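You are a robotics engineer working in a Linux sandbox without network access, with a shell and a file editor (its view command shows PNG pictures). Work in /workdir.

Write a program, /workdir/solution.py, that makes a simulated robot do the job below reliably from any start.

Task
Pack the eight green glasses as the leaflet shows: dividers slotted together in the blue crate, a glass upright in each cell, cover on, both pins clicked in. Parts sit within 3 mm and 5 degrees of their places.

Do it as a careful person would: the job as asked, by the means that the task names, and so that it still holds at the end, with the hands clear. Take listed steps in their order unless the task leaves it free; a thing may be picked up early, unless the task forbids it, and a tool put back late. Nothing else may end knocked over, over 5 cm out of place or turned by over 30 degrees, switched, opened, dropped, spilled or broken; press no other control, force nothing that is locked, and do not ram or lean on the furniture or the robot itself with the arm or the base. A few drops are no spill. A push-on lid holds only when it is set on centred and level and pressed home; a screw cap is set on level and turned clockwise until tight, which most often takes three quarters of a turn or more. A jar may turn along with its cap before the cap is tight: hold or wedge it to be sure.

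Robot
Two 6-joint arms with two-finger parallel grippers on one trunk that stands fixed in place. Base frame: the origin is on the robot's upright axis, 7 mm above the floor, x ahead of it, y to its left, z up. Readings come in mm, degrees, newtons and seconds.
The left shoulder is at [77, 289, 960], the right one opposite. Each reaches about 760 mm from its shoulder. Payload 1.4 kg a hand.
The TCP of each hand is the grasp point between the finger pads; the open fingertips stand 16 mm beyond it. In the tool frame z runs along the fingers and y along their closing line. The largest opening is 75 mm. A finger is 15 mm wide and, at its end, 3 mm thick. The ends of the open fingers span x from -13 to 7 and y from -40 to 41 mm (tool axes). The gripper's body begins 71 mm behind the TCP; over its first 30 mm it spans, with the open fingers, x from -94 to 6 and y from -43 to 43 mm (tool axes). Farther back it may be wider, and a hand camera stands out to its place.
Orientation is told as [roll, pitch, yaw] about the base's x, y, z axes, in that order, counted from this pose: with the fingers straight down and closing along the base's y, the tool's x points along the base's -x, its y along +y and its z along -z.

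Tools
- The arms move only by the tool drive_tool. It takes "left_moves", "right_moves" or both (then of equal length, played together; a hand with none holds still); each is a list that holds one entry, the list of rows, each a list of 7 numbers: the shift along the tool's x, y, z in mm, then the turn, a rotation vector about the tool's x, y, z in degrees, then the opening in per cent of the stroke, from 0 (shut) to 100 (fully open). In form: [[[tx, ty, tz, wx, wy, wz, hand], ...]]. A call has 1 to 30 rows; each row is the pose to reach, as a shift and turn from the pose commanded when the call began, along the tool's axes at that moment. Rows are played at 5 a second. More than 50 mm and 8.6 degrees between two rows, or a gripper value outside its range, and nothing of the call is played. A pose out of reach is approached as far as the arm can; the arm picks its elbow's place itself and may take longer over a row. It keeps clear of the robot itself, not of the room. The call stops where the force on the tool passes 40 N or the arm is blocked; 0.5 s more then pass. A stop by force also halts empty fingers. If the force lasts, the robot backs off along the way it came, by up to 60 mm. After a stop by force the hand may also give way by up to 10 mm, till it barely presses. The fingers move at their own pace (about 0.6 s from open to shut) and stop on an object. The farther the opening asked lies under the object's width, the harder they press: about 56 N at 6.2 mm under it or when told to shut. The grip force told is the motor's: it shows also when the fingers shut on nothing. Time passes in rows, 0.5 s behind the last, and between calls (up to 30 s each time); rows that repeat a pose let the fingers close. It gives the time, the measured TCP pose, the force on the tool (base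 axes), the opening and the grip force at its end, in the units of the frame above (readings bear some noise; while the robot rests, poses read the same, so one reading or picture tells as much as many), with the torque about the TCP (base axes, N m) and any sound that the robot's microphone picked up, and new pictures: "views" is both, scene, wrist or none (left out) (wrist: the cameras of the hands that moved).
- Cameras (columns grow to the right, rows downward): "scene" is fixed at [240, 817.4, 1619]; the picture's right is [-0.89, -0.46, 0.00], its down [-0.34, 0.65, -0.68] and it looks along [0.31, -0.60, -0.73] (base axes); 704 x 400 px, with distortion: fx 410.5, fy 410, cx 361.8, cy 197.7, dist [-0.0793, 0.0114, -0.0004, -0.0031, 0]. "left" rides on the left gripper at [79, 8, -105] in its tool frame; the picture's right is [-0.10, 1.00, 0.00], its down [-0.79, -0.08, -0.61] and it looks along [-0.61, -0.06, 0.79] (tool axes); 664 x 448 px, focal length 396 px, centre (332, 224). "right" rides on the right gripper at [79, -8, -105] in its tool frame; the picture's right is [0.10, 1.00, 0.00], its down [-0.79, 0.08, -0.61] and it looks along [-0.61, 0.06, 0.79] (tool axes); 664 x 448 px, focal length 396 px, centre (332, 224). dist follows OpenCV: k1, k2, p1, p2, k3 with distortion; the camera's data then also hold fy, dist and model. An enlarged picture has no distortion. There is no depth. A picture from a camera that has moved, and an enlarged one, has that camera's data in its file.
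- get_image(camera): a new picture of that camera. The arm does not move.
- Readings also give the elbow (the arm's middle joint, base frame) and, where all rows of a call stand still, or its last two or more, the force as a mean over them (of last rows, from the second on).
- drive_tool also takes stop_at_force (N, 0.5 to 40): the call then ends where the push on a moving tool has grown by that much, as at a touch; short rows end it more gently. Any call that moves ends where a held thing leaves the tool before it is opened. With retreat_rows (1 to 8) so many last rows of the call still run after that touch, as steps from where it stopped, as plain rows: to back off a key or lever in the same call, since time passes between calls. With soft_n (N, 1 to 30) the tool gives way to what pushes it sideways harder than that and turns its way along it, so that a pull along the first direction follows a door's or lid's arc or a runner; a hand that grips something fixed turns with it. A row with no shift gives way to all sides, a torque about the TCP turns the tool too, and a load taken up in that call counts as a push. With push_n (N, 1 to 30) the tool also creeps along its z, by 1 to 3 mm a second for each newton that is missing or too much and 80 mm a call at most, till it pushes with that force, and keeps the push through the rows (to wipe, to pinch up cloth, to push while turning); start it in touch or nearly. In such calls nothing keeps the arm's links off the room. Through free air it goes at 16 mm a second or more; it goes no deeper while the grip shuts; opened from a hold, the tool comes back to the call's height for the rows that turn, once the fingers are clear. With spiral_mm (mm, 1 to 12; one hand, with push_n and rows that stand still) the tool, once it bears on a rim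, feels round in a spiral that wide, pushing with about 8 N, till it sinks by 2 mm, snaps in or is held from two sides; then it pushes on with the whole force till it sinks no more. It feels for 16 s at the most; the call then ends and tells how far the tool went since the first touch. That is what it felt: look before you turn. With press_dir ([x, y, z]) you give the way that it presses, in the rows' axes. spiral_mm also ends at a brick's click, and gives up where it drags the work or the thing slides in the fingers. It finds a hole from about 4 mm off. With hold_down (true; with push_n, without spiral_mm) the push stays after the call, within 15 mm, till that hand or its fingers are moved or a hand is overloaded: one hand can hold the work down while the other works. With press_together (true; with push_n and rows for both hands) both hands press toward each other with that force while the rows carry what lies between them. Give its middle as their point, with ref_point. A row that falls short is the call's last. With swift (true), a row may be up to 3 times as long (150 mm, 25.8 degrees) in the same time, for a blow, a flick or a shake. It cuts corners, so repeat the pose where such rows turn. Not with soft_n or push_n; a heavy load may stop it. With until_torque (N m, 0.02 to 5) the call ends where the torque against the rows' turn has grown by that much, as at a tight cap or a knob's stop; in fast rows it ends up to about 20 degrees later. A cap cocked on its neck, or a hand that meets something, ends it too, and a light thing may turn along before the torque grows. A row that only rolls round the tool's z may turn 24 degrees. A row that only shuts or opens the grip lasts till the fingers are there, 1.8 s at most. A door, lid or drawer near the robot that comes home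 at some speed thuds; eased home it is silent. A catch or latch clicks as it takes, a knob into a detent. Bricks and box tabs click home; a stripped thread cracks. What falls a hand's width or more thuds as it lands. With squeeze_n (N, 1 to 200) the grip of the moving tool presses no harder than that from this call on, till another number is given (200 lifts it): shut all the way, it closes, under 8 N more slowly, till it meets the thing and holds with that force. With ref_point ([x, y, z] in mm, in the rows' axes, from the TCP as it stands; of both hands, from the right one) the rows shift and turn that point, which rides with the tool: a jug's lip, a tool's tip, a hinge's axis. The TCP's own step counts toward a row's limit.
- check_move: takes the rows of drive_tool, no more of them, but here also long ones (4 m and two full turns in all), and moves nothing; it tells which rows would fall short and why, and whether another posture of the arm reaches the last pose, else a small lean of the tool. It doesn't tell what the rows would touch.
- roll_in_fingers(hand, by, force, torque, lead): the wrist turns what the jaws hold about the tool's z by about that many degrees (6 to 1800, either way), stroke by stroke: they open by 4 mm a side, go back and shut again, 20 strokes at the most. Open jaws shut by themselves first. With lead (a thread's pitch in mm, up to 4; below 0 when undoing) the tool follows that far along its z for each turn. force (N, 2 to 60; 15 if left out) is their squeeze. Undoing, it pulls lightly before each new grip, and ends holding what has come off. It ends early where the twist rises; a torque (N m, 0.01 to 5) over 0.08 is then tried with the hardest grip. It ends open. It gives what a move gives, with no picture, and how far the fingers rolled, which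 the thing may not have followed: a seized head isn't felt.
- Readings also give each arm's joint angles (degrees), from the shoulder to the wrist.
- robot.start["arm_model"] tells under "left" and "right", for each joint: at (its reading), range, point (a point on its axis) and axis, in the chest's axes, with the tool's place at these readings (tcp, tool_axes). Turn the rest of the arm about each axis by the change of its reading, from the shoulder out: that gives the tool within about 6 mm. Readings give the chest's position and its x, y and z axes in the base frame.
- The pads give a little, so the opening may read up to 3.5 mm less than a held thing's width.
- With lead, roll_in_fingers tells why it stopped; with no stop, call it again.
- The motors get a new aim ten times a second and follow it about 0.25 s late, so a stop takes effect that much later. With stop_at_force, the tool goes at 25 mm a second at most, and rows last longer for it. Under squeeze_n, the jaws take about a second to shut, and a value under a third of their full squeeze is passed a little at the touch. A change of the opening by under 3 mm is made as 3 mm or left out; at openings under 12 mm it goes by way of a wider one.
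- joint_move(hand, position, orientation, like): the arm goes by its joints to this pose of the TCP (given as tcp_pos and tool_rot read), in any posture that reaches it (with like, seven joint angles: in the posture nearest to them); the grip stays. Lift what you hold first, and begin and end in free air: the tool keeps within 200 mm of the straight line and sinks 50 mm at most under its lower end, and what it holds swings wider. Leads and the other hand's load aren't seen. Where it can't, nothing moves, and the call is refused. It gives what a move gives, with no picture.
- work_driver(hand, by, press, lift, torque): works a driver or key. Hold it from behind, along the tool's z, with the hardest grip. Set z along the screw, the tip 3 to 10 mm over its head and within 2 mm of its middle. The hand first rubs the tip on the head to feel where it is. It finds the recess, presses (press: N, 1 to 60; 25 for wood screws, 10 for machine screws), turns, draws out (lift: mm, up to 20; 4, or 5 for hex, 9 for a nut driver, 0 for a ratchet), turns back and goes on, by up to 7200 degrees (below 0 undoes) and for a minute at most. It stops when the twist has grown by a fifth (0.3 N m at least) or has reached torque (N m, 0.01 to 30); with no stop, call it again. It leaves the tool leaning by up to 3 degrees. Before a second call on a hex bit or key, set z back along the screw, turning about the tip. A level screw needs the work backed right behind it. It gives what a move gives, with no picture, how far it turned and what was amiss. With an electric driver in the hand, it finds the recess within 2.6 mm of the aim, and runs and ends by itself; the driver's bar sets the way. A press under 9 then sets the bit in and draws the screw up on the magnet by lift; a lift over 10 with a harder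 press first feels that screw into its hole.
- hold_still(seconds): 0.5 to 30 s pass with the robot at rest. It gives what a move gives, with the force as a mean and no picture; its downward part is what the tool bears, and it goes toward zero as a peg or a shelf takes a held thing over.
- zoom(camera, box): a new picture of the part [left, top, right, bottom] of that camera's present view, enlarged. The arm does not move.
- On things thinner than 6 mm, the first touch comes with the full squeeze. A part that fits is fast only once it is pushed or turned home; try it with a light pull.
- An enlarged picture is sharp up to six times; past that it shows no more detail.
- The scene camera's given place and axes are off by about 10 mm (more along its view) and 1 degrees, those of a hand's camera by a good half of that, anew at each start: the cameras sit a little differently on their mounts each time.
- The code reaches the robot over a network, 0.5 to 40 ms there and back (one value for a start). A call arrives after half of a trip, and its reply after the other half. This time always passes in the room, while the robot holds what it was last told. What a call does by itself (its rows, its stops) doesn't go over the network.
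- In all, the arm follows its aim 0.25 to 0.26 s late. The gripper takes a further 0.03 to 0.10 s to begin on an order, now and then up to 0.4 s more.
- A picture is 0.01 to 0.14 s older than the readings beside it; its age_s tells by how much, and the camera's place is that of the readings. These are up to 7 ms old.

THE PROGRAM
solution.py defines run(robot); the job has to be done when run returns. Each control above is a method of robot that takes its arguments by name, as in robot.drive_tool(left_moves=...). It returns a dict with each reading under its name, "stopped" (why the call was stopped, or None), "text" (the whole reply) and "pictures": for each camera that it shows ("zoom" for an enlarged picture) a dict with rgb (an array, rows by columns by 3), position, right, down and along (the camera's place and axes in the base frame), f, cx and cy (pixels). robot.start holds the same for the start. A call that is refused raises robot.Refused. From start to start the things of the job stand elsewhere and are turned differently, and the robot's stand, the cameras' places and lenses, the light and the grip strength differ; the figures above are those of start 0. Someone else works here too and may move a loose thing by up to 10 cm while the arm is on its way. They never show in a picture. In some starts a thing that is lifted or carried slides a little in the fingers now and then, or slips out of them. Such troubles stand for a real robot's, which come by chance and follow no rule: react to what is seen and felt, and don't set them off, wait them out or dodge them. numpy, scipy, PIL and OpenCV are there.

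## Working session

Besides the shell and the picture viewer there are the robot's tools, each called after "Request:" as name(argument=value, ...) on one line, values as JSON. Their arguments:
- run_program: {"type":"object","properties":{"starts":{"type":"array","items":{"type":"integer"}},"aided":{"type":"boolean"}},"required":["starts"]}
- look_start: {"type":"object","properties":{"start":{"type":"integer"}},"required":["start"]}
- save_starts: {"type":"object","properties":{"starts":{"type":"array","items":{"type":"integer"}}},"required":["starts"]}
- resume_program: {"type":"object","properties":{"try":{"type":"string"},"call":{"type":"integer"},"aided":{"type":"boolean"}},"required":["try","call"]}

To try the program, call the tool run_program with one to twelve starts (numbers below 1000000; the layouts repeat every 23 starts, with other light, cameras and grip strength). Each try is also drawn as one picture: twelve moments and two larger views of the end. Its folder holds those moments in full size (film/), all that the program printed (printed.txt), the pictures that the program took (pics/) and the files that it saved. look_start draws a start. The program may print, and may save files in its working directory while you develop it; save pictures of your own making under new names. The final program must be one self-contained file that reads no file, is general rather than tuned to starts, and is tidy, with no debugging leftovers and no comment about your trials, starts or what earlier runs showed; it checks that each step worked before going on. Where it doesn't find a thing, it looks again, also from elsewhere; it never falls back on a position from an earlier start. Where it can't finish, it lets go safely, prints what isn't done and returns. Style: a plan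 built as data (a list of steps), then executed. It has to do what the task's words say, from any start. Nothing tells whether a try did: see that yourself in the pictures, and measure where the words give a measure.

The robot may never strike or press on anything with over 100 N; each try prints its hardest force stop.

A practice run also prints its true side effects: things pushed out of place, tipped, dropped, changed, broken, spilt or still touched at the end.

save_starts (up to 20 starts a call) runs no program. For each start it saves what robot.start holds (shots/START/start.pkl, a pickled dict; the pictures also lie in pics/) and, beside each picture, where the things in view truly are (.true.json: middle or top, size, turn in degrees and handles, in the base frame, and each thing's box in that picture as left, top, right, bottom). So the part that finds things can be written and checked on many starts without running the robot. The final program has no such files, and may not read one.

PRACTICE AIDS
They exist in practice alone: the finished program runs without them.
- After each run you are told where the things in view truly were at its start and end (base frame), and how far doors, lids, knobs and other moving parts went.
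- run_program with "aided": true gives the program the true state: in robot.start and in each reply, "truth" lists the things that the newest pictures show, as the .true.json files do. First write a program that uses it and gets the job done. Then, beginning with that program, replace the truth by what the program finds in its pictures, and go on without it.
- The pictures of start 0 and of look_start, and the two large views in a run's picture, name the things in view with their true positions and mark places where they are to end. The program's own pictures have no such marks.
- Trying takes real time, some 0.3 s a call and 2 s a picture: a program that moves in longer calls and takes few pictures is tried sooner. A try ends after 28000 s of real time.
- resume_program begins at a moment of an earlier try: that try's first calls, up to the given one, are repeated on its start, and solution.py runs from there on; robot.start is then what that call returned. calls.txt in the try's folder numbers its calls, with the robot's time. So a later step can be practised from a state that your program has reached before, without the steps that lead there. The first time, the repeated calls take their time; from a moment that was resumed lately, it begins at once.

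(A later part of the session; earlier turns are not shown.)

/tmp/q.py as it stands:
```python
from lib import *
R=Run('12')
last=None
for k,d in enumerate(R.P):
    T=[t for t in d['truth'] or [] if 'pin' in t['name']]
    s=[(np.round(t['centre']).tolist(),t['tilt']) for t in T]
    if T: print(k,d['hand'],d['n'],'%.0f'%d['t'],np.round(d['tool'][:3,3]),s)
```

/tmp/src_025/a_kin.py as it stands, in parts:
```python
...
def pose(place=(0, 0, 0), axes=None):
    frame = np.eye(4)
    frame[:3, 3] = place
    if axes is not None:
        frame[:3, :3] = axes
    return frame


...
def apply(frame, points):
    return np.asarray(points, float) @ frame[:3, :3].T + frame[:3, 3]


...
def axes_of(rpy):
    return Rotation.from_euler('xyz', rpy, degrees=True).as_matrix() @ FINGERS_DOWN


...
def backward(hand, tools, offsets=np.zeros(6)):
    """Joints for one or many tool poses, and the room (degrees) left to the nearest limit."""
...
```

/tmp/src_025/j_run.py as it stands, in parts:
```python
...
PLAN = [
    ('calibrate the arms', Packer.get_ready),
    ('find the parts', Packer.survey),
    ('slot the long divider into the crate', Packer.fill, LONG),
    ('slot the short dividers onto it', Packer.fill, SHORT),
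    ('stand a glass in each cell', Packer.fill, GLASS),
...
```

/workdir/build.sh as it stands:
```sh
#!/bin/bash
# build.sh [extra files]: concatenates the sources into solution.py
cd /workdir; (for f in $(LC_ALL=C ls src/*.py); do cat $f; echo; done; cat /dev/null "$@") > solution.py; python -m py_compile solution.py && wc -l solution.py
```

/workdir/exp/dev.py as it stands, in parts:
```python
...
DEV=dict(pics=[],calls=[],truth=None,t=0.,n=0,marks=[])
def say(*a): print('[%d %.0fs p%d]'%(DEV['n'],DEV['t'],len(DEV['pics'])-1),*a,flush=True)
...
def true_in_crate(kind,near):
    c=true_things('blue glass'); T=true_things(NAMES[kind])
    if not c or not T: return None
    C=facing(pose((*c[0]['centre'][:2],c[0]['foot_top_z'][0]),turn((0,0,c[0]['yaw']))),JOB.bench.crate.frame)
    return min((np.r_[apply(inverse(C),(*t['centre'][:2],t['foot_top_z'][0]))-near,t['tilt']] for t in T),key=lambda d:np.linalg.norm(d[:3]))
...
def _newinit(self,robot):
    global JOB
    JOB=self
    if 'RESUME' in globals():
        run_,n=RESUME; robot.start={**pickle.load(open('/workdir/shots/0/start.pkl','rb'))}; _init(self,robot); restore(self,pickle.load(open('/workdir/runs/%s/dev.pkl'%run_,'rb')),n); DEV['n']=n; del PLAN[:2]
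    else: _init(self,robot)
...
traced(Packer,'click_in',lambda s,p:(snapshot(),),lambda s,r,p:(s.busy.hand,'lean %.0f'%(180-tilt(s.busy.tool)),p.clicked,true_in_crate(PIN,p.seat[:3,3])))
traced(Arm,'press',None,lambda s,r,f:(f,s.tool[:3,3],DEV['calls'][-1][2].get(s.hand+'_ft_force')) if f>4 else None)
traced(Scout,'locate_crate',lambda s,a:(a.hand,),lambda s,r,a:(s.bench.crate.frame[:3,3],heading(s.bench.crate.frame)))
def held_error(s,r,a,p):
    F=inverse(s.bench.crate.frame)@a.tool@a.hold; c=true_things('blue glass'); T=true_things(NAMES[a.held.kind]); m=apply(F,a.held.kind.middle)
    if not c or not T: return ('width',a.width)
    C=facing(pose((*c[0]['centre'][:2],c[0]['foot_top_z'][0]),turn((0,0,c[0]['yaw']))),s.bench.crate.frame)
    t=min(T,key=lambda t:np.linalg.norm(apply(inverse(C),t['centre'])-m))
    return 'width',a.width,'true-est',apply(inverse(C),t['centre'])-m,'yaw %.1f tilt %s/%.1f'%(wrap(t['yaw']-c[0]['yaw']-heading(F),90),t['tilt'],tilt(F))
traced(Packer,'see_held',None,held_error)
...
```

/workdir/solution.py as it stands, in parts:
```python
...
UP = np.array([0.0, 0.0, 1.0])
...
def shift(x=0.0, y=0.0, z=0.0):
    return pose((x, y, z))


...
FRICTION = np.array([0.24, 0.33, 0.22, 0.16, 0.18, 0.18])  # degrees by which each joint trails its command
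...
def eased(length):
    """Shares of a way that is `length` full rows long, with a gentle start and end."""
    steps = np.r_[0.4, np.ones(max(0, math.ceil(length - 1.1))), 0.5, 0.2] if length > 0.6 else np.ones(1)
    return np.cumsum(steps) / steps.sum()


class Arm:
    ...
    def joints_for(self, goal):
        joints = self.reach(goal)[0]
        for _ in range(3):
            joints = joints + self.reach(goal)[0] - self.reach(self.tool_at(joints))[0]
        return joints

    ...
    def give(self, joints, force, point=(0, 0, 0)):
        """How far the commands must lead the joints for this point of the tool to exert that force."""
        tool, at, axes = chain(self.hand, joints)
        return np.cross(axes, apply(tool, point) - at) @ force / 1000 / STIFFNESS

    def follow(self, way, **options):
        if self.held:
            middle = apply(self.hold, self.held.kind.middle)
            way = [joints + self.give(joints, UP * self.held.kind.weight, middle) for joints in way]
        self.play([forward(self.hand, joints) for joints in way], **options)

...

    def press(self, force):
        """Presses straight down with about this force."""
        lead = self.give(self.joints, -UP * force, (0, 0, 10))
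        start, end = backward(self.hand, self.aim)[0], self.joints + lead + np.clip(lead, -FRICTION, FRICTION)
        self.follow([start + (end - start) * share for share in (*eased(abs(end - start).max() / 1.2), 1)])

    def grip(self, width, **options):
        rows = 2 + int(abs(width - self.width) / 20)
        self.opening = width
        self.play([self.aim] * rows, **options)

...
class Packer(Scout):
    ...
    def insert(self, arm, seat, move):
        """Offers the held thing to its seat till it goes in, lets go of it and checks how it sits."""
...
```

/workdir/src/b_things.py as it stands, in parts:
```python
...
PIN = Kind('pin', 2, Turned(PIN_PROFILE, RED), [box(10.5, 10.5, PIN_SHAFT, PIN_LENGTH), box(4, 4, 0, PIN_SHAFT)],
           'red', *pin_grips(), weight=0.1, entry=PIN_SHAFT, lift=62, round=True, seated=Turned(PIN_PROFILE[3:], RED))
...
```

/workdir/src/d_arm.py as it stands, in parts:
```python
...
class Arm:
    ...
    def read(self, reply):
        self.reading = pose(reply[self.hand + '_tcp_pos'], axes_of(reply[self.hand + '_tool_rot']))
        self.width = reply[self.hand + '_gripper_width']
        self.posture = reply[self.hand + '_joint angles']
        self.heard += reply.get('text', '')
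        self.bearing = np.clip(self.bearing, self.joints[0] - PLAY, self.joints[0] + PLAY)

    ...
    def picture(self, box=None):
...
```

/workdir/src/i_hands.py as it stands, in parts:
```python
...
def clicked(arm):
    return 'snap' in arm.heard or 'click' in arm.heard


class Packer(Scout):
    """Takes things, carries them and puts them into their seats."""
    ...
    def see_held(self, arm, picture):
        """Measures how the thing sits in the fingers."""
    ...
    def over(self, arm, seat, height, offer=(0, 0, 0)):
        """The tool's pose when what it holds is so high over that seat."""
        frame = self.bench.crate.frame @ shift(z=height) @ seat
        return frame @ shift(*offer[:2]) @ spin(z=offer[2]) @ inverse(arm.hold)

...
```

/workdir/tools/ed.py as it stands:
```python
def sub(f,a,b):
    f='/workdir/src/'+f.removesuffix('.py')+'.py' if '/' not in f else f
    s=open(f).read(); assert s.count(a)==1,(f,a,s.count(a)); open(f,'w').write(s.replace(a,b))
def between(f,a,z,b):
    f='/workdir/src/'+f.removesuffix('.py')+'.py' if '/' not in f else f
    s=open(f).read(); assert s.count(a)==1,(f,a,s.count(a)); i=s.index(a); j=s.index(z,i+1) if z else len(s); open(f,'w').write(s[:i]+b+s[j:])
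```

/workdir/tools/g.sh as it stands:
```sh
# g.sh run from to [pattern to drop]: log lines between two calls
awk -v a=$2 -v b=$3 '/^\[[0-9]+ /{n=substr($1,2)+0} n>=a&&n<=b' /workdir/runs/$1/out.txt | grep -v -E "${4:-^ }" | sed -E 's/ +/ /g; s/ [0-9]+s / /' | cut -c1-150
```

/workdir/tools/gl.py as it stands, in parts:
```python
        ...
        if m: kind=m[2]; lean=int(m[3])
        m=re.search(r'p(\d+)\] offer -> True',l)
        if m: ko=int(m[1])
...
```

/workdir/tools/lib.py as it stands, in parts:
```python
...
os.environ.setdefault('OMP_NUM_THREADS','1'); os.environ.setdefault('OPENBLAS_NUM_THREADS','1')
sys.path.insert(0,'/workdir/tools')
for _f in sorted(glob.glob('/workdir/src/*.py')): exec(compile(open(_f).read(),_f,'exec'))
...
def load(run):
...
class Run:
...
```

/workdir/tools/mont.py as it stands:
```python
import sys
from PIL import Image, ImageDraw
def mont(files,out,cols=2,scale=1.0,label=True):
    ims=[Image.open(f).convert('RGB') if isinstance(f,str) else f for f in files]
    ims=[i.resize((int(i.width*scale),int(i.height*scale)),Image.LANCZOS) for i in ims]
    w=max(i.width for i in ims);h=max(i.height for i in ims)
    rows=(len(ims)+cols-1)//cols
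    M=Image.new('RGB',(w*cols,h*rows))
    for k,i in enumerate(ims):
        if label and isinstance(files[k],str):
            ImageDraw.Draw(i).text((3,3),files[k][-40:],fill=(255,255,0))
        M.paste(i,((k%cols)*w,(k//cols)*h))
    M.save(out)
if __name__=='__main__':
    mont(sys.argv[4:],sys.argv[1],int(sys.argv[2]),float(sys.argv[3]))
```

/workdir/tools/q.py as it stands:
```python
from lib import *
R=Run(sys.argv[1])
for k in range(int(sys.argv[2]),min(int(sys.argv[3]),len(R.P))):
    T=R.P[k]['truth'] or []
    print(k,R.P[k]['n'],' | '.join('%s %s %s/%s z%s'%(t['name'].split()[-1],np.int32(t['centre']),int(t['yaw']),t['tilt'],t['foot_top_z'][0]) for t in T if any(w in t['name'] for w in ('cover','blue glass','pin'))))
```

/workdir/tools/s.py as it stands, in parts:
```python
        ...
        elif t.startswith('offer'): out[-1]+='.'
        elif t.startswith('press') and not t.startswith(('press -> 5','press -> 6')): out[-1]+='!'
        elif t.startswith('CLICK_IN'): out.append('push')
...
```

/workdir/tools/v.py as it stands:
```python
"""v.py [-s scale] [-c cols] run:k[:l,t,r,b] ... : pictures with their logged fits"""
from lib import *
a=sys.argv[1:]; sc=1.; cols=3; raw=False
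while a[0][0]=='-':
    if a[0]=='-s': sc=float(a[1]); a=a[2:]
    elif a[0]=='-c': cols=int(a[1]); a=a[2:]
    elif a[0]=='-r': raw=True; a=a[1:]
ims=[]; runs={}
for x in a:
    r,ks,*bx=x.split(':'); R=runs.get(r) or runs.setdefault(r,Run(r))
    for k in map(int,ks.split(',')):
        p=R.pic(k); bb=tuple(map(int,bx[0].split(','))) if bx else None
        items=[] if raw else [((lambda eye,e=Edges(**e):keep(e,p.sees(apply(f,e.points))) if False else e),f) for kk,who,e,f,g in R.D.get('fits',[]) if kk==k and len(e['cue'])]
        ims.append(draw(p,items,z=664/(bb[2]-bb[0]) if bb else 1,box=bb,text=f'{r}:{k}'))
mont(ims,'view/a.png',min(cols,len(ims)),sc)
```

View /workdir/view/a.png

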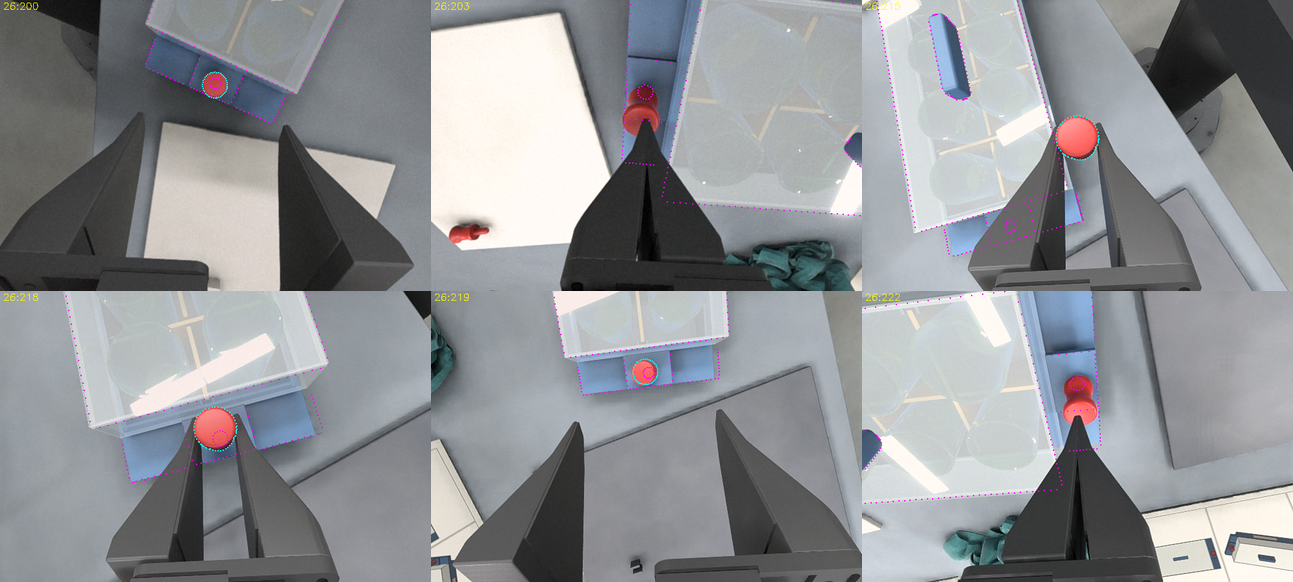

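```bash
cd /workdir && cat > tools/push.py <<'E'
from lib import *
R=Run(sys.argv[1]); a,b=map(int,sys.argv[2:4])
for n in range(a,b+1):
    name,kw,r=R.D['calls'][n-1]
    h='left' if 'left_moves' in kw or kw.get('hand')=='left' else 'right'
    if h+'_tcp_pos' in r: print(n,name[:5],h[0],r[h+'_tcp_pos'],r[h+'_tool_rot'],r[h+'_ft_force'],[l[:70] for l in r['text'].split('\n') if 'heard' in l],(r.get('stopped') or '')[:60])
E
python3 tools/push.py 26 667 676; echo; bash tools/g.sh 027_start29 722 740 'TEXT|ROUTE'; grep -n "click_in ->" runs/027_start{37,39}/out.txt | cut -c1-140;  python3 tools/q.py 29 214 226;  python3 tools/v.py -s 0.65 29:215,216,217,218,219,220
```

```text
667 drive r [365.2, -130.8, 827.7] [-0.9, 2.8, -8.4] [-3.9, -1.2, 0.5] [] 
669 drive r [362.8, -129.6, 820.7] [-0.3, 2.8, -8.2] [1.3, 0.8, 3.5] [] 
670 drive r [363.0, -129.9, 819.2] [-0.3, 2.7, -8.2] [0.3, 0.7, 7.2] [] 
671 drive r [363.0, -129.9, 817.9] [-0.4, 2.7, -8.5] [0.4, 0.6, 10.5] [] 
672 drive r [363.6, -130.1, 816.2] [-0.6, 2.6, -8.7] [-1.9, -1.0, 11.8] [] 
673 drive r [363.5, -130.8, 813.6] [-1.0, 2.8, -8.8] [-2.2, -1.8, 17.6] ['heard: snap'] 
674 drive r [363.1, -130.0, 814.3] [-0.9, 2.9, -8.7] [-3.1, -1.7, 5.2] [] 
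675 drive r [364.8, -130.7, 854.9] [-0.7, 2.9, -8.8] [1.6, 1.3, -0.5] [] 
676 drive r [541.5, -373.8, 866.9] [-5.5, 25.1, -111.6] [-2.9, 1.8, -0.4] [] 

[723 p215] fit see_crate 0.88 133 [-0.5 -0.1 0.4 0.2 -0.1 0.1]
[723 p215] fit seat_seen 0.17 11 [ 0.5 -0.4 -0.1 0.1 0. 0. ]
[725 p216] fit see_crate 0.77 89 [ 1.2 -0.5 -0.1 0.1 0. -0.4]
[725 p216] fit seat_seen 0.35 23 [-1.2 -2.9 0.1 0.2 -0.1 0. ]
[727 p217] fit see_crate 0.90 128 [ 0. 0.7 -1.7 -0.1 -0.5 0.2]
[727 p217] fit seat_seen 0.51 35 [-1. -1.3 0.1 -0.1 0. -0. ]
[727 p217] insert -> TRUE [array([-5.1, -2.1, 9. , 14. ])]
[727 p217] CLICK_IN call 727 cpu 49
[729 p218] fit see_crate 0.84 126 [-1.1 0.4 3. 0. 0.7 0.1]
[729 p218] fit seat_seen 0.12 8 [-0.2 2.3 0.1 -0. -0. -0. ]
[731 p219] fit see_crate 0.89 118 [ 0.8 -0.9 -1.6 -0.4 -0.2 -0.2]
[731 p219] fit seat_seen 0.26 15 [-1.7 0.4 -0. -0. -0.1 0. ]
[733 p220] fit see_crate 0.90 179 [-0.7 -0.2 1.7 0.2 0.3 0.3]
[733 p220] fit seat_seen 0.42 27 [-3.7 3.4 -0. 0. -0.1 -0. ]
[735 p221] fit see_crate 0.81 92 [ 0.8 0.6 -1. 0.7 -0.1 -0.3]
[735 p221] fit seat_seen 0.29 19 [-1.1 -3. 0.1 0.2 -0.1 -0. ]
[737 p222] fit see_crate 0.89 125 [ 0.7 0.8 -1.2 0.1 -0.7 0.1]
[737 p222] fit seat_seen 0.46 31 [-4. -1. 0.2 -0.1 -0.1 -0. ]
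the pin does not show in its seat
[740 p223] CARRY pin 1 call 740 cpu 50
runs/027_start37/out.txt:503:[752 979s p223] click_in -> left lean 13 False [-0.6 -0.6 10.   1. ]
runs/027_start37/out.txt:515:[774 1000s p227] click_in -> left lean 15 True [0.4 1.2 4.  3. ]
runs/027_start37/out.txt:559:[845 1105s p245] click_in -> left lean 1 True [ 0.1 -0.3  8.   3. ]
runs/027_start39/out.txt:541:[894 1114s p228] click_in -> right lean 9 False [-0.9  0.2  6.   2. ]
runs/027_start39/out.txt:564:[922 1146s p231] click_in -> right lean 8 True [ 1.  -0.4  4.   2. ]
runs/027_start39/out.txt:614:[1006 1255s p252] click_in -> left lean 2 True [-1.3 -0.5  9.   2. ]
214 721 crate [364  13 757] 83/0 z734.0 | cover [365  14 802] -97/0 z770.0 | pin [ 344 -133  791] -131/14 z767.0 | pin [383 165 779] 80/2 z758.0
215 723 crate [364  13 757] 83/0 z734.0 | cover [365  14 802] -97/0 z770.0 | pin [ 344 -133  791] -131/14 z767.0 | pin [383 165 779] 80/2 z758.0
216 725 crate [364  13 757] 83/0 z734.0 | cover [365  14 802] -97/0 z770.0 | pin [ 344 -133  791] -131/14 z767.0 | pin [383 165 779] 80/2 z758.0
217 727 crate [364  13 757] 83/0 z734.0 | cover [365  14 802] -97/0 z770.0 | pin [ 344 -133  791] -131/14 z767.0 | pin [383 165 779] 80/2 z758.0
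218 729 crate [364  13 757] 83/0 z734.0 | cover [365  14 802] -97/0 z770.0 | pin [ 344 -133  791] -131/14 z767.0 | pin [383 165 779] 80/2 z758.0
219 731 crate [364  13 757] 83/0 z734.0 | cover [365  14 802] -97/0 z770.0 | pin [ 344 -133  791] -131/14 z767.0 | pin [383 165 779] 80/2 z758.0
220 733 crate [364  13 757] 83/0 z734.0 | cover [365  14 802] -97/0 z770.0 | pin [ 344 -133  791] -131/14 z767.0 | pin [383 165 779] 80/2 z758.0
221 735 crate [364  13 757] 83/0 z734.0 | cover [365  14 802] -97/0 z770.0 | pin [ 344 -133  791] -131/14 z767.0 | pin [383 165 779] 80/2 z758.0
222 737 crate [364  13 757] 83/0 z734.0 | cover [365  14 802] -97/0 z770.0 | pin [ 344 -133  791] -131/14 z767.0 | pin [383 165 779] 80/2 z758.0
223 740 crate [364  13 757] 83/0 z734.0 | cover [365  14 802] -97/0 z770.0 | pin [ 344 -133  791] -131/14 z767.0 | pin [383 165 779] 80/2 z758.0
224 742 crate [364  13 757] 83/0 z734.0 | cover [365  14 802] -97/0 z770.0 | pin [ 344 -133  791] -131/14 z767.0 | pin [383 165 779] 80/2 z758.0
225 744 crate [364  13 757] 83/0 z734.0 | cover [365  14 802] -97/0 z770.0 | pin [ 344 -133  791] -131/14 z767.0 | pin [383 165 779] 80/2 z758.0
```

View /workdir/view/a.png

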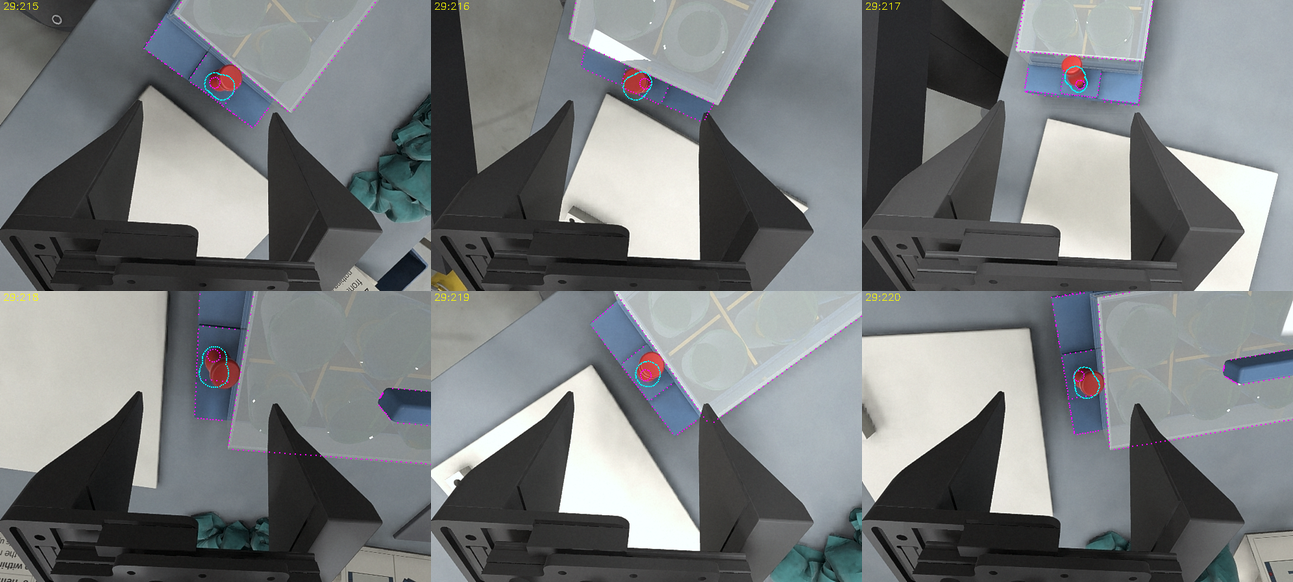

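```bash
cd /workdir && cat > tools/pins.py <<'E'
from lib import *
import re
for run in sys.argv[1:]:
  for d in sorted(glob.glob(f'runs/{run}_*')):
    L=open(d+'/out.txt').read().split('\n'); on=False; line=''
    for l in L:
        if 'CARRY pin' in l: on=True
        if not on: continue
        l=re.sub(r' +',' ',l); n=l.split(' ')[0][1:]
        if 'TAKE' in l: grip=l.split('grip ')[1]
        if 'true-est' in l: te=l.split('true-est ')[1].split('yaw')[0]; tl=l.split('tilt ')[1]
        if 'offer ->' in l: off=l.split('-> ')[1].split()[0][0]+l.split(')')[-1]
        if 'insert ->' in l: print(line) if line else 0; line='%s c%s g%s e%s t%s %s %s'%(d[5:8]+d[14:],n,grip,te,tl,off,l.split('array(')[-1][:-2].replace(' ','')); P=[]
        if 'press ->' in l: P.append(re.findall(r'-?[\d.]+',l.split('->')[1]))
        if 'click_in ->' in l and P and len(line)<170: P=np.float32(P); line+=' |%s %s F%d lat%.0f/%.0f'%(l.split('lean ')[1].split()[0],l.split('lean ')[1].split()[1][0],P[-1,0],np.hypot(*P[-1,4:6]),np.hypot(*(P[-1,1:3]-P[0,1:3]))); P=[]
    if line: print(line)
E
python3 tools/pins.py 025 026 027; grep -n "PIN_" src/b_shapes.py
```

```text
0250 c3492 g8 e[0.2 1. 3.5]  t1/0.3 T 5.6 [-0.8,1.,10.,3.] |10 F F34 lat1/9 |10 F F34 lat1/9 |8 T F22 lat2/4
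0250 c3672 g8 e[-0.2 -0.6 3.9]  t3/2.4 T 5.4 [-2.3,-1.9,9.,6.] |7 T F30 lat1/5
02510 c883 g8 e[0.9 2.1 1.5]  t0/0.3 T 4.0 [0.2,1.,6.,1.] |5 T F18 lat1/2
02510 c970 g8 e[-0.1 -1.2 3.4]  t1/0.9 T 4.1 [-0.2,0.,9.,3.] |5 T F14 lat1/2
0252 c723 g8 e[0.6 0.2 2.9]  t1/0.6 T 2.8 [-0.8,-0.2,9.,4.] |5 T F18 lat2/4
0252 c793 g8 e[ 0.3 -1.3 4.8]  t1/0.5 T 4.6 [-1.2,0.4,10.,3.] |1 T F18 lat1/0
0253 c692 g8 e[0.7 1.8 1.9]  t0/1.7 T 3.7 [-0.3,1.8,5.,2.] |4 T F18 lat1/0
0253 c755 g8 e[-1.3 -0.9 1.1]  t2/0.4 T 6.8 [0.2,-0.8,7.,1.] |4 T F18 lat2/0
0254 c649 g1 e[-1.8 -0.8 -0. ]  t2/0.2 T 7.0 [0.1,-0.4,8.,1.] |4 T F18 lat2/2
0254 c711 g8 e[-0.5 1.1 2. ]  t0/0.1 T 3.2 [-0.9,-0.1,8.,5.] |4 T F18 lat2/4
0255 c692 g0 e[0.8 0.1 1. ]  t1/0.3 T 4.2 [-1.,-0.6,6.,2.] |1 T F22 lat3/3
0255 c767 g0 e[-2.6 -1.5 0.5]  t2/0.4 T 6.5 [0.6,-0.3,7.,2.] |6 T F18 lat1/1
0256 c719 g8 e[-0.2 -1.2 3.3]  t0/0.3 T 7.0 [-0.4,-0.2,9.,1.] |3 T F18 lat2/1
0256 c806 g4 e[7. 0.8 1.4]  t0/0.3 T 3.9 [0.2,1.1,6.,2.] |1 T F22 lat2/1
02610 c720 g8 e[-0.6 2.4 2.4]  t1/0.2 T 4.0 [-0.8,1.,7.,1.] |6 T F18 lat1/2
02610 c790 g8 e[-0.2 -0.7 2.9]  t1/0.1 T 4.5 [0.8,-0.,8.,2.] |6 T F14 lat1/2
02612 c640 g18 e[ 0.6 -1.2 0.8]  t2/1.1 T 5.9 [-0.3,-1.,7.,2.] |5 T F18 lat3/1
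02612 c715 g8 e[0.5 2.3 1.1]  t1/0.1 T 8.8 [1.2,2.1,10.,3.] |5 T F18 lat1/0
02614 c815 g8 e[1.2 2. 5.4]  t1/0.2 T 4.6 [0.3,-1.1,11.,1.] |12 F F34 lat2/12 |14 F F34 lat0/9 |14 F F34 lat3/11 |14 T F34 lat1/8
02614 c950 g8 e[0.5 2.2 2.3]  t0/0.2 T 6.9 [0.6,0.6,11.,1.] |1 T F22 lat1/1
02616 c880 g3 e[-5.4 -0.3 1.5]  t1/0.2 T 4.5 [-0.7,0.9,5.,2.] |1 T F18 lat1/2
02616 c953 g4 e[ 3.1 -1.2 0.9]  t1/0.1 T 6.0 [0.7,-0.9,7.,2.] |9 F F34 lat2/7 |9 F F34 lat2/7 |10 F F34 lat1/8 |9 T F14 lat0/3
02617 c725 g8 e[0.7 1.5 2.7]  t1/0.2 T 6.1 [0.4,1.,10.,1.] |4 T F18 lat1/1
02617 c797 g10 e[ 0.8 -0.9 1.6]  t1/0.2 T 8.1 [0.6,-1.,10.,2.] |4 T F22 lat0/0
02618 c759 g8 e[-0.4 0.5 1.9]  t0/0.1 T 7.4 [-0.2,0.1,11.,1.] |18 T F26 lat3/15
02619 c613 g8 e[0.7 1.7 3.4]  t0/0.3 T 6.7 [-0.3,-1.7,10.,2.] |3 T F22 lat2/4
02619 c686 g4 e[ 2. -0.5 0.2]  t1/0.6 T 8.6 [0.3,-1.,9.,2.] |4 T F22 lat1/1
02713 c700 g8 e[-0.3 -1.3 2.5]  t0/0.4 T 5.1 [-0.4,1.,10.,0.] |5 T F18 lat2/1
02713 c754 g3 e[-4.1 -2. -0. ]  t1/1.1 T 5.4 [-1.7,-1.6,5.,3.] |2 T F18 lat2/4
02718 c795 g8 e[-0.2 0.5 3.2]  t1/0.3 T 5.7 [0.7,-0.3,10.,2.] |24 T F18 lat1/15
02718 c862 g8 e[-0.3 1.5 6.8]  t3/0.2 T 3.0 [-1.2,1.6,10.,4.] |3 T F22 lat1/4
02726 c659 g8 e[0.3 1.9 6.6]  t2/0.3 T 2.6 [-1.2,0.6,10.,2.] |0 T F18 lat3/1
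02726 c733 g8 e[-1.2 2.1 10.3]  t1/0.2 T 0.1 [-0.9,0.1,10.,8.] |2 F F36 lat2/9 |6 F F36 lat2/9 |5 F F36 lat2/5 |6 F F36 lat1/6 |3 F F36 lat2/5 |3 F F36 lat1/5 |3 F F36 lat1/5
02729 c642 g8 e[-0.1 0.8 -0. ]  t1/0.2 T 8.6 [-0.9,1.3,10.,2.] |3 T F22 lat1/0
02729 c727 g8 e[ 2.9 1.8 10.6]  t4/0.4 T 4.7 [-5.1,-2.1,9.,14.]
02737 c716 g8 e[0.2 0. 2.3]  t0/0.0 T 6.7 [-0.6,-0.6,10.,1.] |13 F F36 lat3/17 |15 T F18 lat0/3
02737 c831 g8 e[0.9 1.2 2.4]  t1/0.3 T 5.8 [0.1,-0.3,8.,3.] |1 T F18 lat1/1
02739 c867 g18 e[-0.6 -0.7 0.6]  t1/0.7 T 4.6 [-0.9,0.2,6.,2.] |9 F F36 lat3/8 |8 T F36 lat1/7
02739 c989 g8 e[ 0.9 -2. 2.9]  t1/0.1 T 6.5 [-1.3,-0.5,9.,2.] |2 T F18 lat1/0
196:PIN_PROFILE = [(0, 2.75), (1.9, 3.95), (16.3, 3.95), (16.31, 9.5), (20, 9.5), (22.9, 7.95), (34.3, 7.95),
198:PIN_SHAFT, PIN_LENGTH = 16.3, 42.4
```

```bash
cd /workdir && cat > tools/push.py <<'E'
from lib import *
R=Run(sys.argv[1]); a,b=map(int,sys.argv[2:4])
for n in range(a,b+1):
    name,kw,r=R.D['calls'][n-1]
    h='left' if 'left_moves' in kw or kw.get('hand')=='left' else 'right'
    if h+'_tcp_pos' in r:
        T=pose(r[h+'_tcp_pos'],axes_of(r[h+'_tool_rot'])); j,room=backward(h,T)
        print(n,h[0],'tip',apply(T,(0,0,16)).round(1),j.round(1),'%.0f'%room,r[h+'_ft_force'],r[h+'_wrist_torque'],[l[:70] for l in r['text'].split('\n') if 'heard' in l or 'reach' in l] or '',(r.get('stopped') or '')[:60])
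E
python3 tools/push.py 37 733 752 | sed -E 's/ +/ /g'; echo; python3 tools/push.py 37 768 774| sed -E 's/ +/ /g'; echo; python3 tools/push.py 39 875 893| sed -E 's/ +/ /g' | sed -n '1,8p;17,19p'; python3 tools/v.py -s 0.65 37:223,227 39:228
```

```text
734 l tip [499.8 36.7 809.4] [-31.1 57.6 53.5 56.6 -8.3 -34.9] 28 [2.8, -1.3, 3.5] [0.01, 0.05, -0.01] 
735 l tip [498.4 37.6 805.5] [-31. 57.7 54.3 56.1 -8.2 -34.9] 28 [1.2, -0.7, 5.1] [0.03, -0.03, 0.0] 
736 l tip [490.4 40.6 801.7] [-31.1 57.8 54.8 57.3 -7.9 -34.8] 29 [1.4, -1.1, 11.4] [0.02, -0.07, 0.03] 
737 l tip [488. 41.4 800.6] [-31.1 58.2 54.2 58.2 -7.8 -34.8] 28 [0.0, 0.4, 14.4] [-0.07, -0.07, -0.01] 
738 l tip [486. 42.1 799.1] [-31.2 58.8 53.5 59.2 -7.8 -34.8] 28 [-2.6, 1.3, 18.4] [-0.12, -0.02, -0.04] 
739 l tip [486. 42.4 798.4] [-31.2 59.4 52.5 60. -7.9 -34.8] 27 [-2.1, 1.7, 21.9] [-0.08, -0.08, 0.02] 
740 l tip [484. 43.6 796.5] [-31.2 59.6 52.5 60.3 -7.9 -34.7] 27 [-0.1, 0.9, 26.6] [-0.02, -0.13, -0.02] 
741 l tip [482.3 44.9 791.4] [-31.1 60.5 52. 60.8 -7.9 -34.8] 26 [-0.8, -1.5, 28.0] [-0.07, -0.16, 0.0] 
742 l tip [481.9 44.9 790.6] [-31.1 60.7 51.7 61.1 -7.8 -34.8] 26 [-3.6, 2.4, 30.9] [-0.04, -0.2, 0.02] 
743 l tip [481.3 44.5 790.1] [-31.2 60.5 52.2 60.7 -7.9 -34.8] 26 [-0.9, 0.0, 33.0] [-0.07, -0.18, 0.01] 
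744 l tip [481.1 44. 790.3] [-31.3 60.6 52.1 60.7 -7.9 -34.8] 26 [-0.9, 0.3, 33.7] [-0.06, -0.14, -0.03] 
745 l tip [480.8 44.1 789.9] [-31.3 60.7 52. 60.9 -7.9 -34.7] 26 [-5.8, 3.2, 33.8] [-0.1, -0.2, 0.02] 
746 l tip [480.8 44. 790. ] [-31.3 60.7 51.9 60.9 -7.9 -34.7] 26 [-3.2, 1.9, 33.0] [-0.11, -0.2, 0.0] 
747 l tip [480.9 44.3 789.8] [-31.3 60.5 52.4 60.5 -7.9 -34.8] 27 [-2.2, 1.4, 35.4] [-0.08, -0.2, 0.02] 
748 l tip [480.9 44.3 789.8] [-31.3 60.5 52.4 60.5 -7.9 -34.8] 27 [-1.8, 2.1, 34.6] [-0.09, -0.21, 0.03] 
749 l tip [480.7 44.3 789.6] [-31.3 60.4 52.5 60.5 -7.9 -34.8] 27 [-2.8, 1.1, 35.9] [-0.09, -0.18, -0.03] 
750 l tip [480.7 44.3 789.6] [-31.3 60.4 52.5 60.5 -7.9 -34.8] 27 [-2.4, 1.9, 34.2] [-0.1, -0.15, -0.01] 
751 l tip [486.6 41.6 800.4] [-31.2 59.3 52.2 60.1 -7.9 -34.7] 26 [-0.9, 1.1, 9.2] [-0.04, 0.03, 0.02] 
752 l tip [487.6 43.6 840.6] [-31. 57.9 45.6 67.9 -8. -34.6] 20 [-1.0, 0.2, 0.1] [-0.03, -0.05, 0.0] 

768 l tip [495.7 39.1 803.3] [-31.3 58.1 53.9 57. -8.9 -35.1] 28 [3.3, -1.4, 3.3] [0.01, 0.05, 0.02] 
769 l tip [494.6 39.1 802.4] [-31.3 58.2 54. 57. -8.8 -35.1] 28 [1.3, -1.3, 6.5] [0.02, 0.01, -0.04] 
770 l tip [494.5 39.2 801.6] [-31.3 58.5 53.6 57.4 -8.8 -35.1] 28 [0.7, -0.6, 10.4] [0.03, -0.05, 0.03] 
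771 l tip [492.5 38.3 800. ] [-31.4 58.5 53.8 57.3 -8.5 -35.1] 28 [-2.3, 1.1, 13.7] [-0.02, -0.04, -0.01] 
772 l tip [491.3 37.6 796.3] [-31.5 59. 53.8 57.3 -8.4 -35.4] 28 [0.1, 0.2, 18.1] [-0.03, 0.04, 0.0] ['heard: snap'] 
773 l tip [493. 37.8 798.8] [-31.3 58.7 53.8 57.1 -8.3 -35.3] 28 [-2.3, 1.8, 4.4] [-0.02, 0.09, 0.01] 
774 l tip [494.4 40.3 837.6] [-31.1 57.5 47.1 65. -8.5 -35.2] 21 [-8.6, 4.5, -1.4] [-0.01, -0.07, 0.06] 

876 r tip [404.4 38.4 819.1] [43.5 51.8 62.1 56. 3.7 27.9] 32 [-0.9, -1.0, 1.5] [-0.05, -0.02, -0.02] 
877 r tip [401.3 35.6 816.3] [43.5 52.3 61.7 57. 3.8 27.8] 31 [-1.9, -1.4, 6.1] [-0.03, -0.02, -0.02] 
878 r tip [399.6 34.1 814.5] [43.6 52.5 61.8 57.4 3.9 27.6] 31 [-0.3, -0.2, 10.0] [0.05, 0.04, -0.01] 
879 r tip [398.9 34.3 813.6] [43.7 52.8 61.5 57.7 3.9 27.7] 30 [0.1, -0.5, 13.3] [-0.03, 0.02, 0.0] 
880 r tip [399.4 33. 812. ] [43.7 53. 61.4 57.7 4.4 27.7] 30 [0.2, -0.9, 17.6] [0.0, -0.01, -0.01] 
881 r tip [399.8 31.6 810.4] [43.7 53.7 60.5 58.5 4.8 27.6] 29 [-2.5, -1.4, 20.9] [0.01, -0.02, -0.02] 
882 r tip [398.9 30.3 808.2] [43.7 54. 60.4 58.8 4.9 27.6] 29 [-2.6, -1.5, 25.2] [-0.02, -0.03, -0.04] 
883 r tip [398.5 29.5 806. ] [43.8 54.1 60.8 58.5 5.2 27.7] 30 [1.5, 0.3, 28.2] [0.01, -0.07, 0.0] 
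892 r tip [398.4 28.1 800.2] [44. 56.3 58. 60.7 6.2 28.1] 27 [-2.9, -1.8, 35.4] [-0.05, -0.13, 0.0] 
893 r tip [401.4 30.7 813. ] [44. 55.2 57.1 61.5 6.3 28.2] 26 [-2.2, -2.2, 8.0] [-0.11, 0.0, -0.01] 
```

View /workdir/view/a.png

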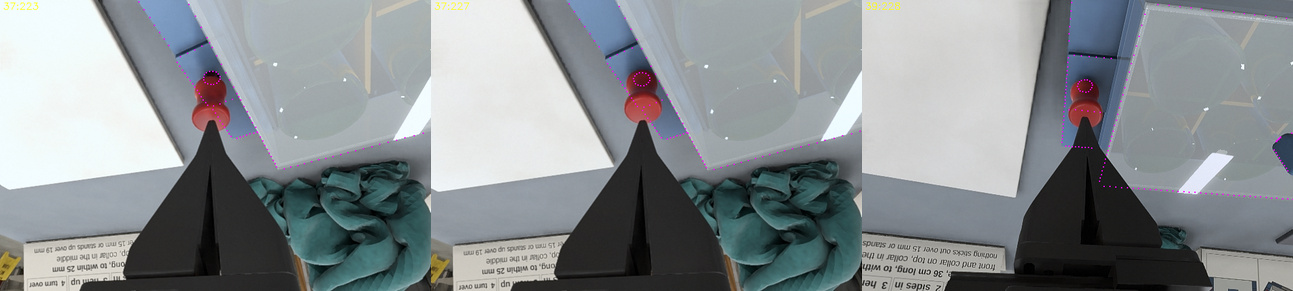

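```bash
cd /workdir && ls -t exp | head -20; cat exp/e_drop.py | head -30; grep -l "push_n" runs/*/solution.py | sed 's/runs.//; s/.solution.py//' | tr '\n' ' ' | cut -c1-600; grep -h "CARRY pin" runs/027_start{13,18,26,29,37,39}/out.txt; grep -n "^CRATE_TOP\|^CRATE_LENGTH\|LEDGE.*=\|HOLE.*=\|HANDLE_TOP.*=" src/b_shapes.py
```

```text
dev.py
e_drop.py
e21.py
e20.py
e9.py
e8.py
e7.py
e6.py
rec.py
e5.py
e4.py
e3.py
e2.py
e1.py

def experiment(robot):
    J=Packer(robot); B=J.bench; rng=np.random.default_rng(int(abs(robot.start['left_tcp_pos'][0]*1000+robot.start['left_ft_force'][0]*10)))
    perform(J,Packer.get_ready); perform(J,Packer.survey)
    def dropping(kind):
        DROP['rows']=int(rng.integers(3,24)); n=len(B.of(kind))
        try:
            for _ in range(3):
                if DROP['rows'] is not None: J.carry(kind)
        except Trouble as t: print(t)
        DROP['rows']=None
        a=J.busy; J.recover()
        if len(B.of(kind))==n: return
        kind.count-=1; a.grip(0); at=B.last_seen.copy(); at[2]=B.table+20
        for k,d in enumerate([UP,UP,(-.5,.3,1),(-.3,-.5,1)]):
            try: p=B.look(a,lattice(*box(*[110 if k==0 else 60]*2,0,0))+at,(340,400) if k==0 else (250,300),np.array(d),pixel=(0,-55))
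            except Trouble as t: print(t); continue
            T=[t for t in true_things(NAMES[kind]) if all(np.linalg.norm(o.middle-t['centre'])>22 for o in B.of(kind)) and all(np.linalg.norm(np.subtract(g,t['centre']))>12 for g in gone)]
            if T: t=min(T,key=lambda t:np.linalg.norm(at-t['centre'])); at=np.array(t['centre']); say('NOTE fallen',kind.name,p.k,at-[0,0,B.table],t['yaw'],t['tilt'],'from',B.last_seen-[0,0,B.table]); DEV['marks'].append((kind.name,p.k,t)); snapshot()
        gone.append(at)
    gone=[]
    def normal(kind,n):
        goal=len(B.packed)+n
        perform(J,lambda J:len(B.packed)>=goal or J.fill(kind))
    if rng.random()<.45:
        if rng.random()<.5: normal(LONG,1)
        else: dropping(LONG)
        for _ in range(3): dropping(SHORT)
        dropping(COVER); dropping(GLASS); dropping(GLASS); dropping(PIN)
    else:
007_start3 
[643 884s p189] CARRY pin 2 call 643 cpu 44
[721 993s p208] CARRY pin 1 call 721 cpu 48
[764 1005s p215] CARRY pin 2 call 764 cpu 57
[809 1077s p227] CARRY pin 1 call 809 cpu 59
[603 785s p186] CARRY pin 2 call 603 cpu 32
[675 878s p203] CARRY pin 1 call 675 cpu 36
[587 791s p181] CARRY pin 2 call 587 cpu 42
[659 905s p199] CARRY pin 1 call 659 cpu 46
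[740 1008s p223] CARRY pin 1 call 740 cpu 50
[748 1017s p227] CARRY pin 1 call 748 cpu 52
[758 1040s p231] CARRY pin 1 call 758 cpu 53
[765 1059s p233] CARRY pin 1 call 765 cpu 55
[774 1075s p237] CARRY pin 1 call 774 cpu 57
[779 1086s p239] CARRY pin 1 call 779 cpu 59
[788 1102s p243] CARRY pin 1 call 788 cpu 62
[796 1124s p245] CARRY pin 1 call 796 cpu 63
[663 854s p204] CARRY pin 2 call 663 cpu 39
[774 1000s p227] CARRY pin 1 call 774 cpu 43
[835 1036s p217] CARRY pin 2 call 835 cpu 48
[922 1146s p231] CARRY pin 1 call 922 cpu 50
154:CRATE_LENGTH, CRATE_BODY, CRATE_WIDTH = 165.5, 135.5, 67.3
156:FLOOR, FLANGE_LOW, LEDGE, CRATE_TOP = 4.0, 24.2, 36.0, 46.0
157:HOLE = 152.4
193:HANDLE_LENGTH, HANDLE_TOP = 35.0, 65.0
194:HOLDER_SIZE, HOLDER_HOLE = (40.4, 10.4, 17.0), 30.0
```

```bash
cd /workdir && cp -r src /tmp/src_027 && cat > /tmp/e.py <<'E'
import sys; sys.path.insert(0,'/workdir/tools')
from ed import *
between('d_arm','    def press(self, force):','    def grip(','''    def press(self, force, over=None):
        """Presses straight down with about this force, where the hand is or else right over that pose."""
        joints = self.joints if over is None else self.joints_for(shift(z=(self.tool - over)[2, 3]) @ over)
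        lead = self.give(joints, -UP * force, (0, 0, 10))
        start, end = backward(self.hand, self.aim)[0], joints + lead + np.clip(lead, -FRICTION, FRICTION)
        self.follow([start + (end - start) * share for share in (*eased(abs(end - start).max() / 1.2), 1)])

''')
sub('/workdir/exp/dev.py',"lambda s,r,f:(f,s.tool","lambda s,r,f,o=None:(f,s.tool")
E
python3 /tmp/e.py; cat > exp/e30.py <<'E'

RESUME=None
import os,glob,re
def pick_resume(robot):
    """finds the run and call that this try resumes, by the robot's time"""
    for d in RUNS:
        D=pickle.load(open('/workdir/runs/%s/dev.pkl'%d,'rb'))
        for n in D['states']:
            for l in open('/workdir/runs/%s/calls.txt'%d):
                pass
E
sed -n '1,3p;600,604p' runs/027_start26/calls.txt | cut -c1-150; ls -d runs/02[0-4]* | head -30 | tr '\n' ' '; grep -l RESUME runs/*/solution.py | tail -1; grep -h "^RESUME" runs/*/solution.py | sort | uniq -c
```

```text
1 0.7 s joint_move
2 3.9 s drive_tool
3 4.6 s joint_move
600 783.4 s drive_tool
601 783.4 s get_image
602 785.4 s drive_tool
603 785.4 s get_image
604 792.0 s drive_tool
runs/020_start1 runs/020_start11 runs/020_start13 runs/020_start16 runs/020_start6 runs/020_start7 runs/020_start8 runs/020_start9 runs/021_start23 runs/021_start25 runs/021_start28 runs/021_start33 runs/021_start38 runs/021_start40 runs/021_start41 runs/021_start42 runs/022_start25 runs/022_start40 runs/023_start1 runs/023_start15 runs/023_start6 runs/023_start7 runs/024_start1 runs/024_start15 runs/024_start6 runs/027_start46/solution.py
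```

```bash
cd /workdir && cat > /tmp/e.py <<'E'
import sys; sys.path.insert(0,'/workdir/tools')
from ed import *
sub('/workdir/exp/dev.py',"        run_,n=RESUME; robot.start=","""        def apart(r):
            T=[d for d in pickle.load(open('/workdir/runs/%s/dev.pkl'%r[0],'rb'))['pics'] if d['n']<=r[1]][-1]['truth']
            return np.mean([min(np.linalg.norm(np.subtract(a['centre'],b['centre'])) for b in T) for a in robot.start['truth']])
        run_,n=min(RESUME,key=apart); print('resumed',run_,n); robot.start=""")
E
python3 /tmp/e.py; cat > exp/e30.py <<'E'

RESUME=[('027_start26',603),('027_start29',587),('027_start37',663),('027_start39',835),('027_start18',764)]
del PLAN[2:6]
_offer=Packer.offer
def offer(self,arm,seat,o):
    r=_offer(self,arm,seat,o)
    if r and arm.held.kind is PIN:
        goal=self.over(arm,seat,0,o)
        with contextlib.suppress(Trouble):
            for force in (4,7,10,14,18,22,26,30):
                arm.press(force,goal); self.see_held(arm,arm.picture())
                say('STEP',force,(arm.tool-goal)[:3,3],true_in_crate(PIN,seat[:3,3]),clicked(arm),DEV['calls'][-2][2].get(arm.hand+'_ft_force'))
                if clicked(arm): break
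            arm.press(4)
    return r
Packer.offer=offer
E
./build.sh exp/dev.py exp/e30.py
```

```text
2391 solution.py
```

Request:
resume_program(try="027_start37", call=663, aided=true)

```text
start 37: the program ran to its end; ended at 1086 s after 163 calls; force stops 0; side effects: none; picture: runs/030_start37/film.png
truly, at the start (base frame, mm): blue glass crate middle [424.0, 175.0, 754.0], turned 117.0 degrees; long divider middle [403.0, 535.0, 759.0], turned 12.0 degrees; short divider middle [467.0, 592.0, 759.0], turned 12.0 degrees; short divider middle [321.0, 561.0, 759.0], turned 12.0 degrees; short divider middle [385.0, 617.0, 759.0], turned 12.0 degrees; green dessert glass middle [614.0, -34.0, 772.0], turned -77.0 degrees; green dessert glass middle [632.0, -112.0, 772.0], turned -77.0 degrees; green dessert glass middle [650.0, -190.0, 772.0], turned -77.0 degrees; green dessert glass middle [536.0, -52.0, 772.0], turned -77.0 degrees; green dessert glass middle [554.0, -130.0, 772.0], turned -77.0 degrees; green dessert glass middle [572.0, -208.0, 772.0], turned -77.0 degrees; green dessert glass middle [458.0, -71.0, 772.0], turned -77.0 degrees; green dessert glass middle [386.0, -127.0, 769.0], turned -156.0 degrees; clear crate cover middle [423.0, 441.0, 771.0], turned 12.0 degrees; red locking pin middle [526.0, -246.0, 749.0], turned -71.0 degrees; red locking pin middle [481.0, -139.0, 749.0], turned 156.0 degrees
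truly, at the end (base frame, mm): blue glass crate middle [425.0, 174.0, 754.0], turned 117.0 degrees; long divider middle [425.0, 174.0, 755.0], turned -63.0 degrees; short divider middle [454.0, 117.0, 755.0], turned 27.0 degrees; short divider middle [396.0, 231.0, 755.0], turned 27.0 degrees; short divider middle [425.0, 174.0, 755.0], turned 27.0 degrees; green dessert glass middle [438.0, 215.0, 768.0], turned -70.0 degrees; green dessert glass middle [495.0, 101.0, 768.0], turned -39.0 degrees; green dessert glass middle [466.0, 158.0, 768.0], turned -54.0 degrees; green dessert glass middle [383.0, 189.0, 768.0], turned 60.0 degrees; green dessert glass middle [413.0, 130.0, 768.0], turned -35.0 degrees; green dessert glass middle [442.0, 75.0, 768.0], turned -21.0 degrees; green dessert glass middle [408.0, 274.0, 768.0], turned -43.0 degrees; green dessert glass middle [355.0, 246.0, 768.0], turned -130.0 degrees; clear crate cover middle [425.0, 174.0, 799.0], turned -63.0 degrees; red locking pin middle [494.0, 39.0, 777.0], turned -99.0 degrees; red locking pin middle [355.0, 310.0, 776.0], turned 73.0 degrees
```

Request:
resume_program(try="027_start29", call=587, aided=true)

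```text
start 29: the program ran to its end; ended at 1008 s after 164 calls; force stops 0; side effects: none; picture: runs/031_start29/film.png
truly, at the start (base frame, mm): blue glass crate middle [488.0, 59.0, 757.0], turned 176.0 degrees; long divider middle [562.0, 354.0, 762.0], turned -9.0 degrees; short divider middle [643.0, 384.0, 762.0], turned -9.0 degrees; short divider middle [494.0, 407.0, 762.0], turned -9.0 degrees; short divider middle [575.0, 437.0, 762.0], turned -9.0 degrees; green dessert glass middle [513.0, -258.0, 775.0], turned -103.0 degrees; green dessert glass middle [495.0, -336.0, 775.0], turned -103.0 degrees; green dessert glass middle [529.0, -424.0, 772.0], turned -90.0 degrees; green dessert glass middle [459.0, -181.0, 770.0], turned 174.0 degrees; green dessert glass middle [417.0, -319.0, 775.0], turned -103.0 degrees; green dessert glass middle [407.0, -409.0, 775.0], turned -80.0 degrees; green dessert glass middle [374.0, -203.0, 775.0], turned -100.0 degrees; green dessert glass middle [271.0, -225.0, 772.0], turned -52.0 degrees; clear crate cover middle [547.0, 259.0, 774.0], turned -9.0 degrees; red locking pin middle [277.0, -336.0, 752.0], turned -107.0 degrees; red locking pin middle [343.0, -284.0, 751.0], turned -40.0 degrees
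truly, at the end (base frame, mm): blue glass crate middle [364.0, 13.0, 757.0], turned 83.0 degrees; long divider middle [364.0, 13.0, 758.0], turned -97.0 degrees; short divider middle [372.0, 76.0, 758.0], turned -7.0 degrees; green dessert glass middle [338.0, 48.0, 771.0], turned -77.0 degrees; green dessert glass middle [398.0, 41.0, 771.0], turned -66.0 degrees; green dessert glass middle [407.0, 105.0, 771.0], turned -44.0 degrees; green dessert glass middle [347.0, 112.0, 771.0], turned 140.0 degrees; green dessert glass middle [329.0, -16.0, 771.0], turned -65.0 degrees; green dessert glass middle [380.0, -86.0, 771.0], turned -115.0 degrees; green dessert glass middle [390.0, -23.0, 771.0], turned -88.0 degrees; green dessert glass middle [322.0, -78.0, 771.0], turned -15.0 degrees; clear crate cover middle [365.0, 13.0, 802.0], turned -97.0 degrees; red locking pin middle [345.0, -138.0, 780.0], turned -84.0 degrees; red locking pin middle [383.0, 164.0, 779.0], turned 81.0 degrees; glass board middle [403.0, -315.0, 746.0], turned -103.0 degrees
```

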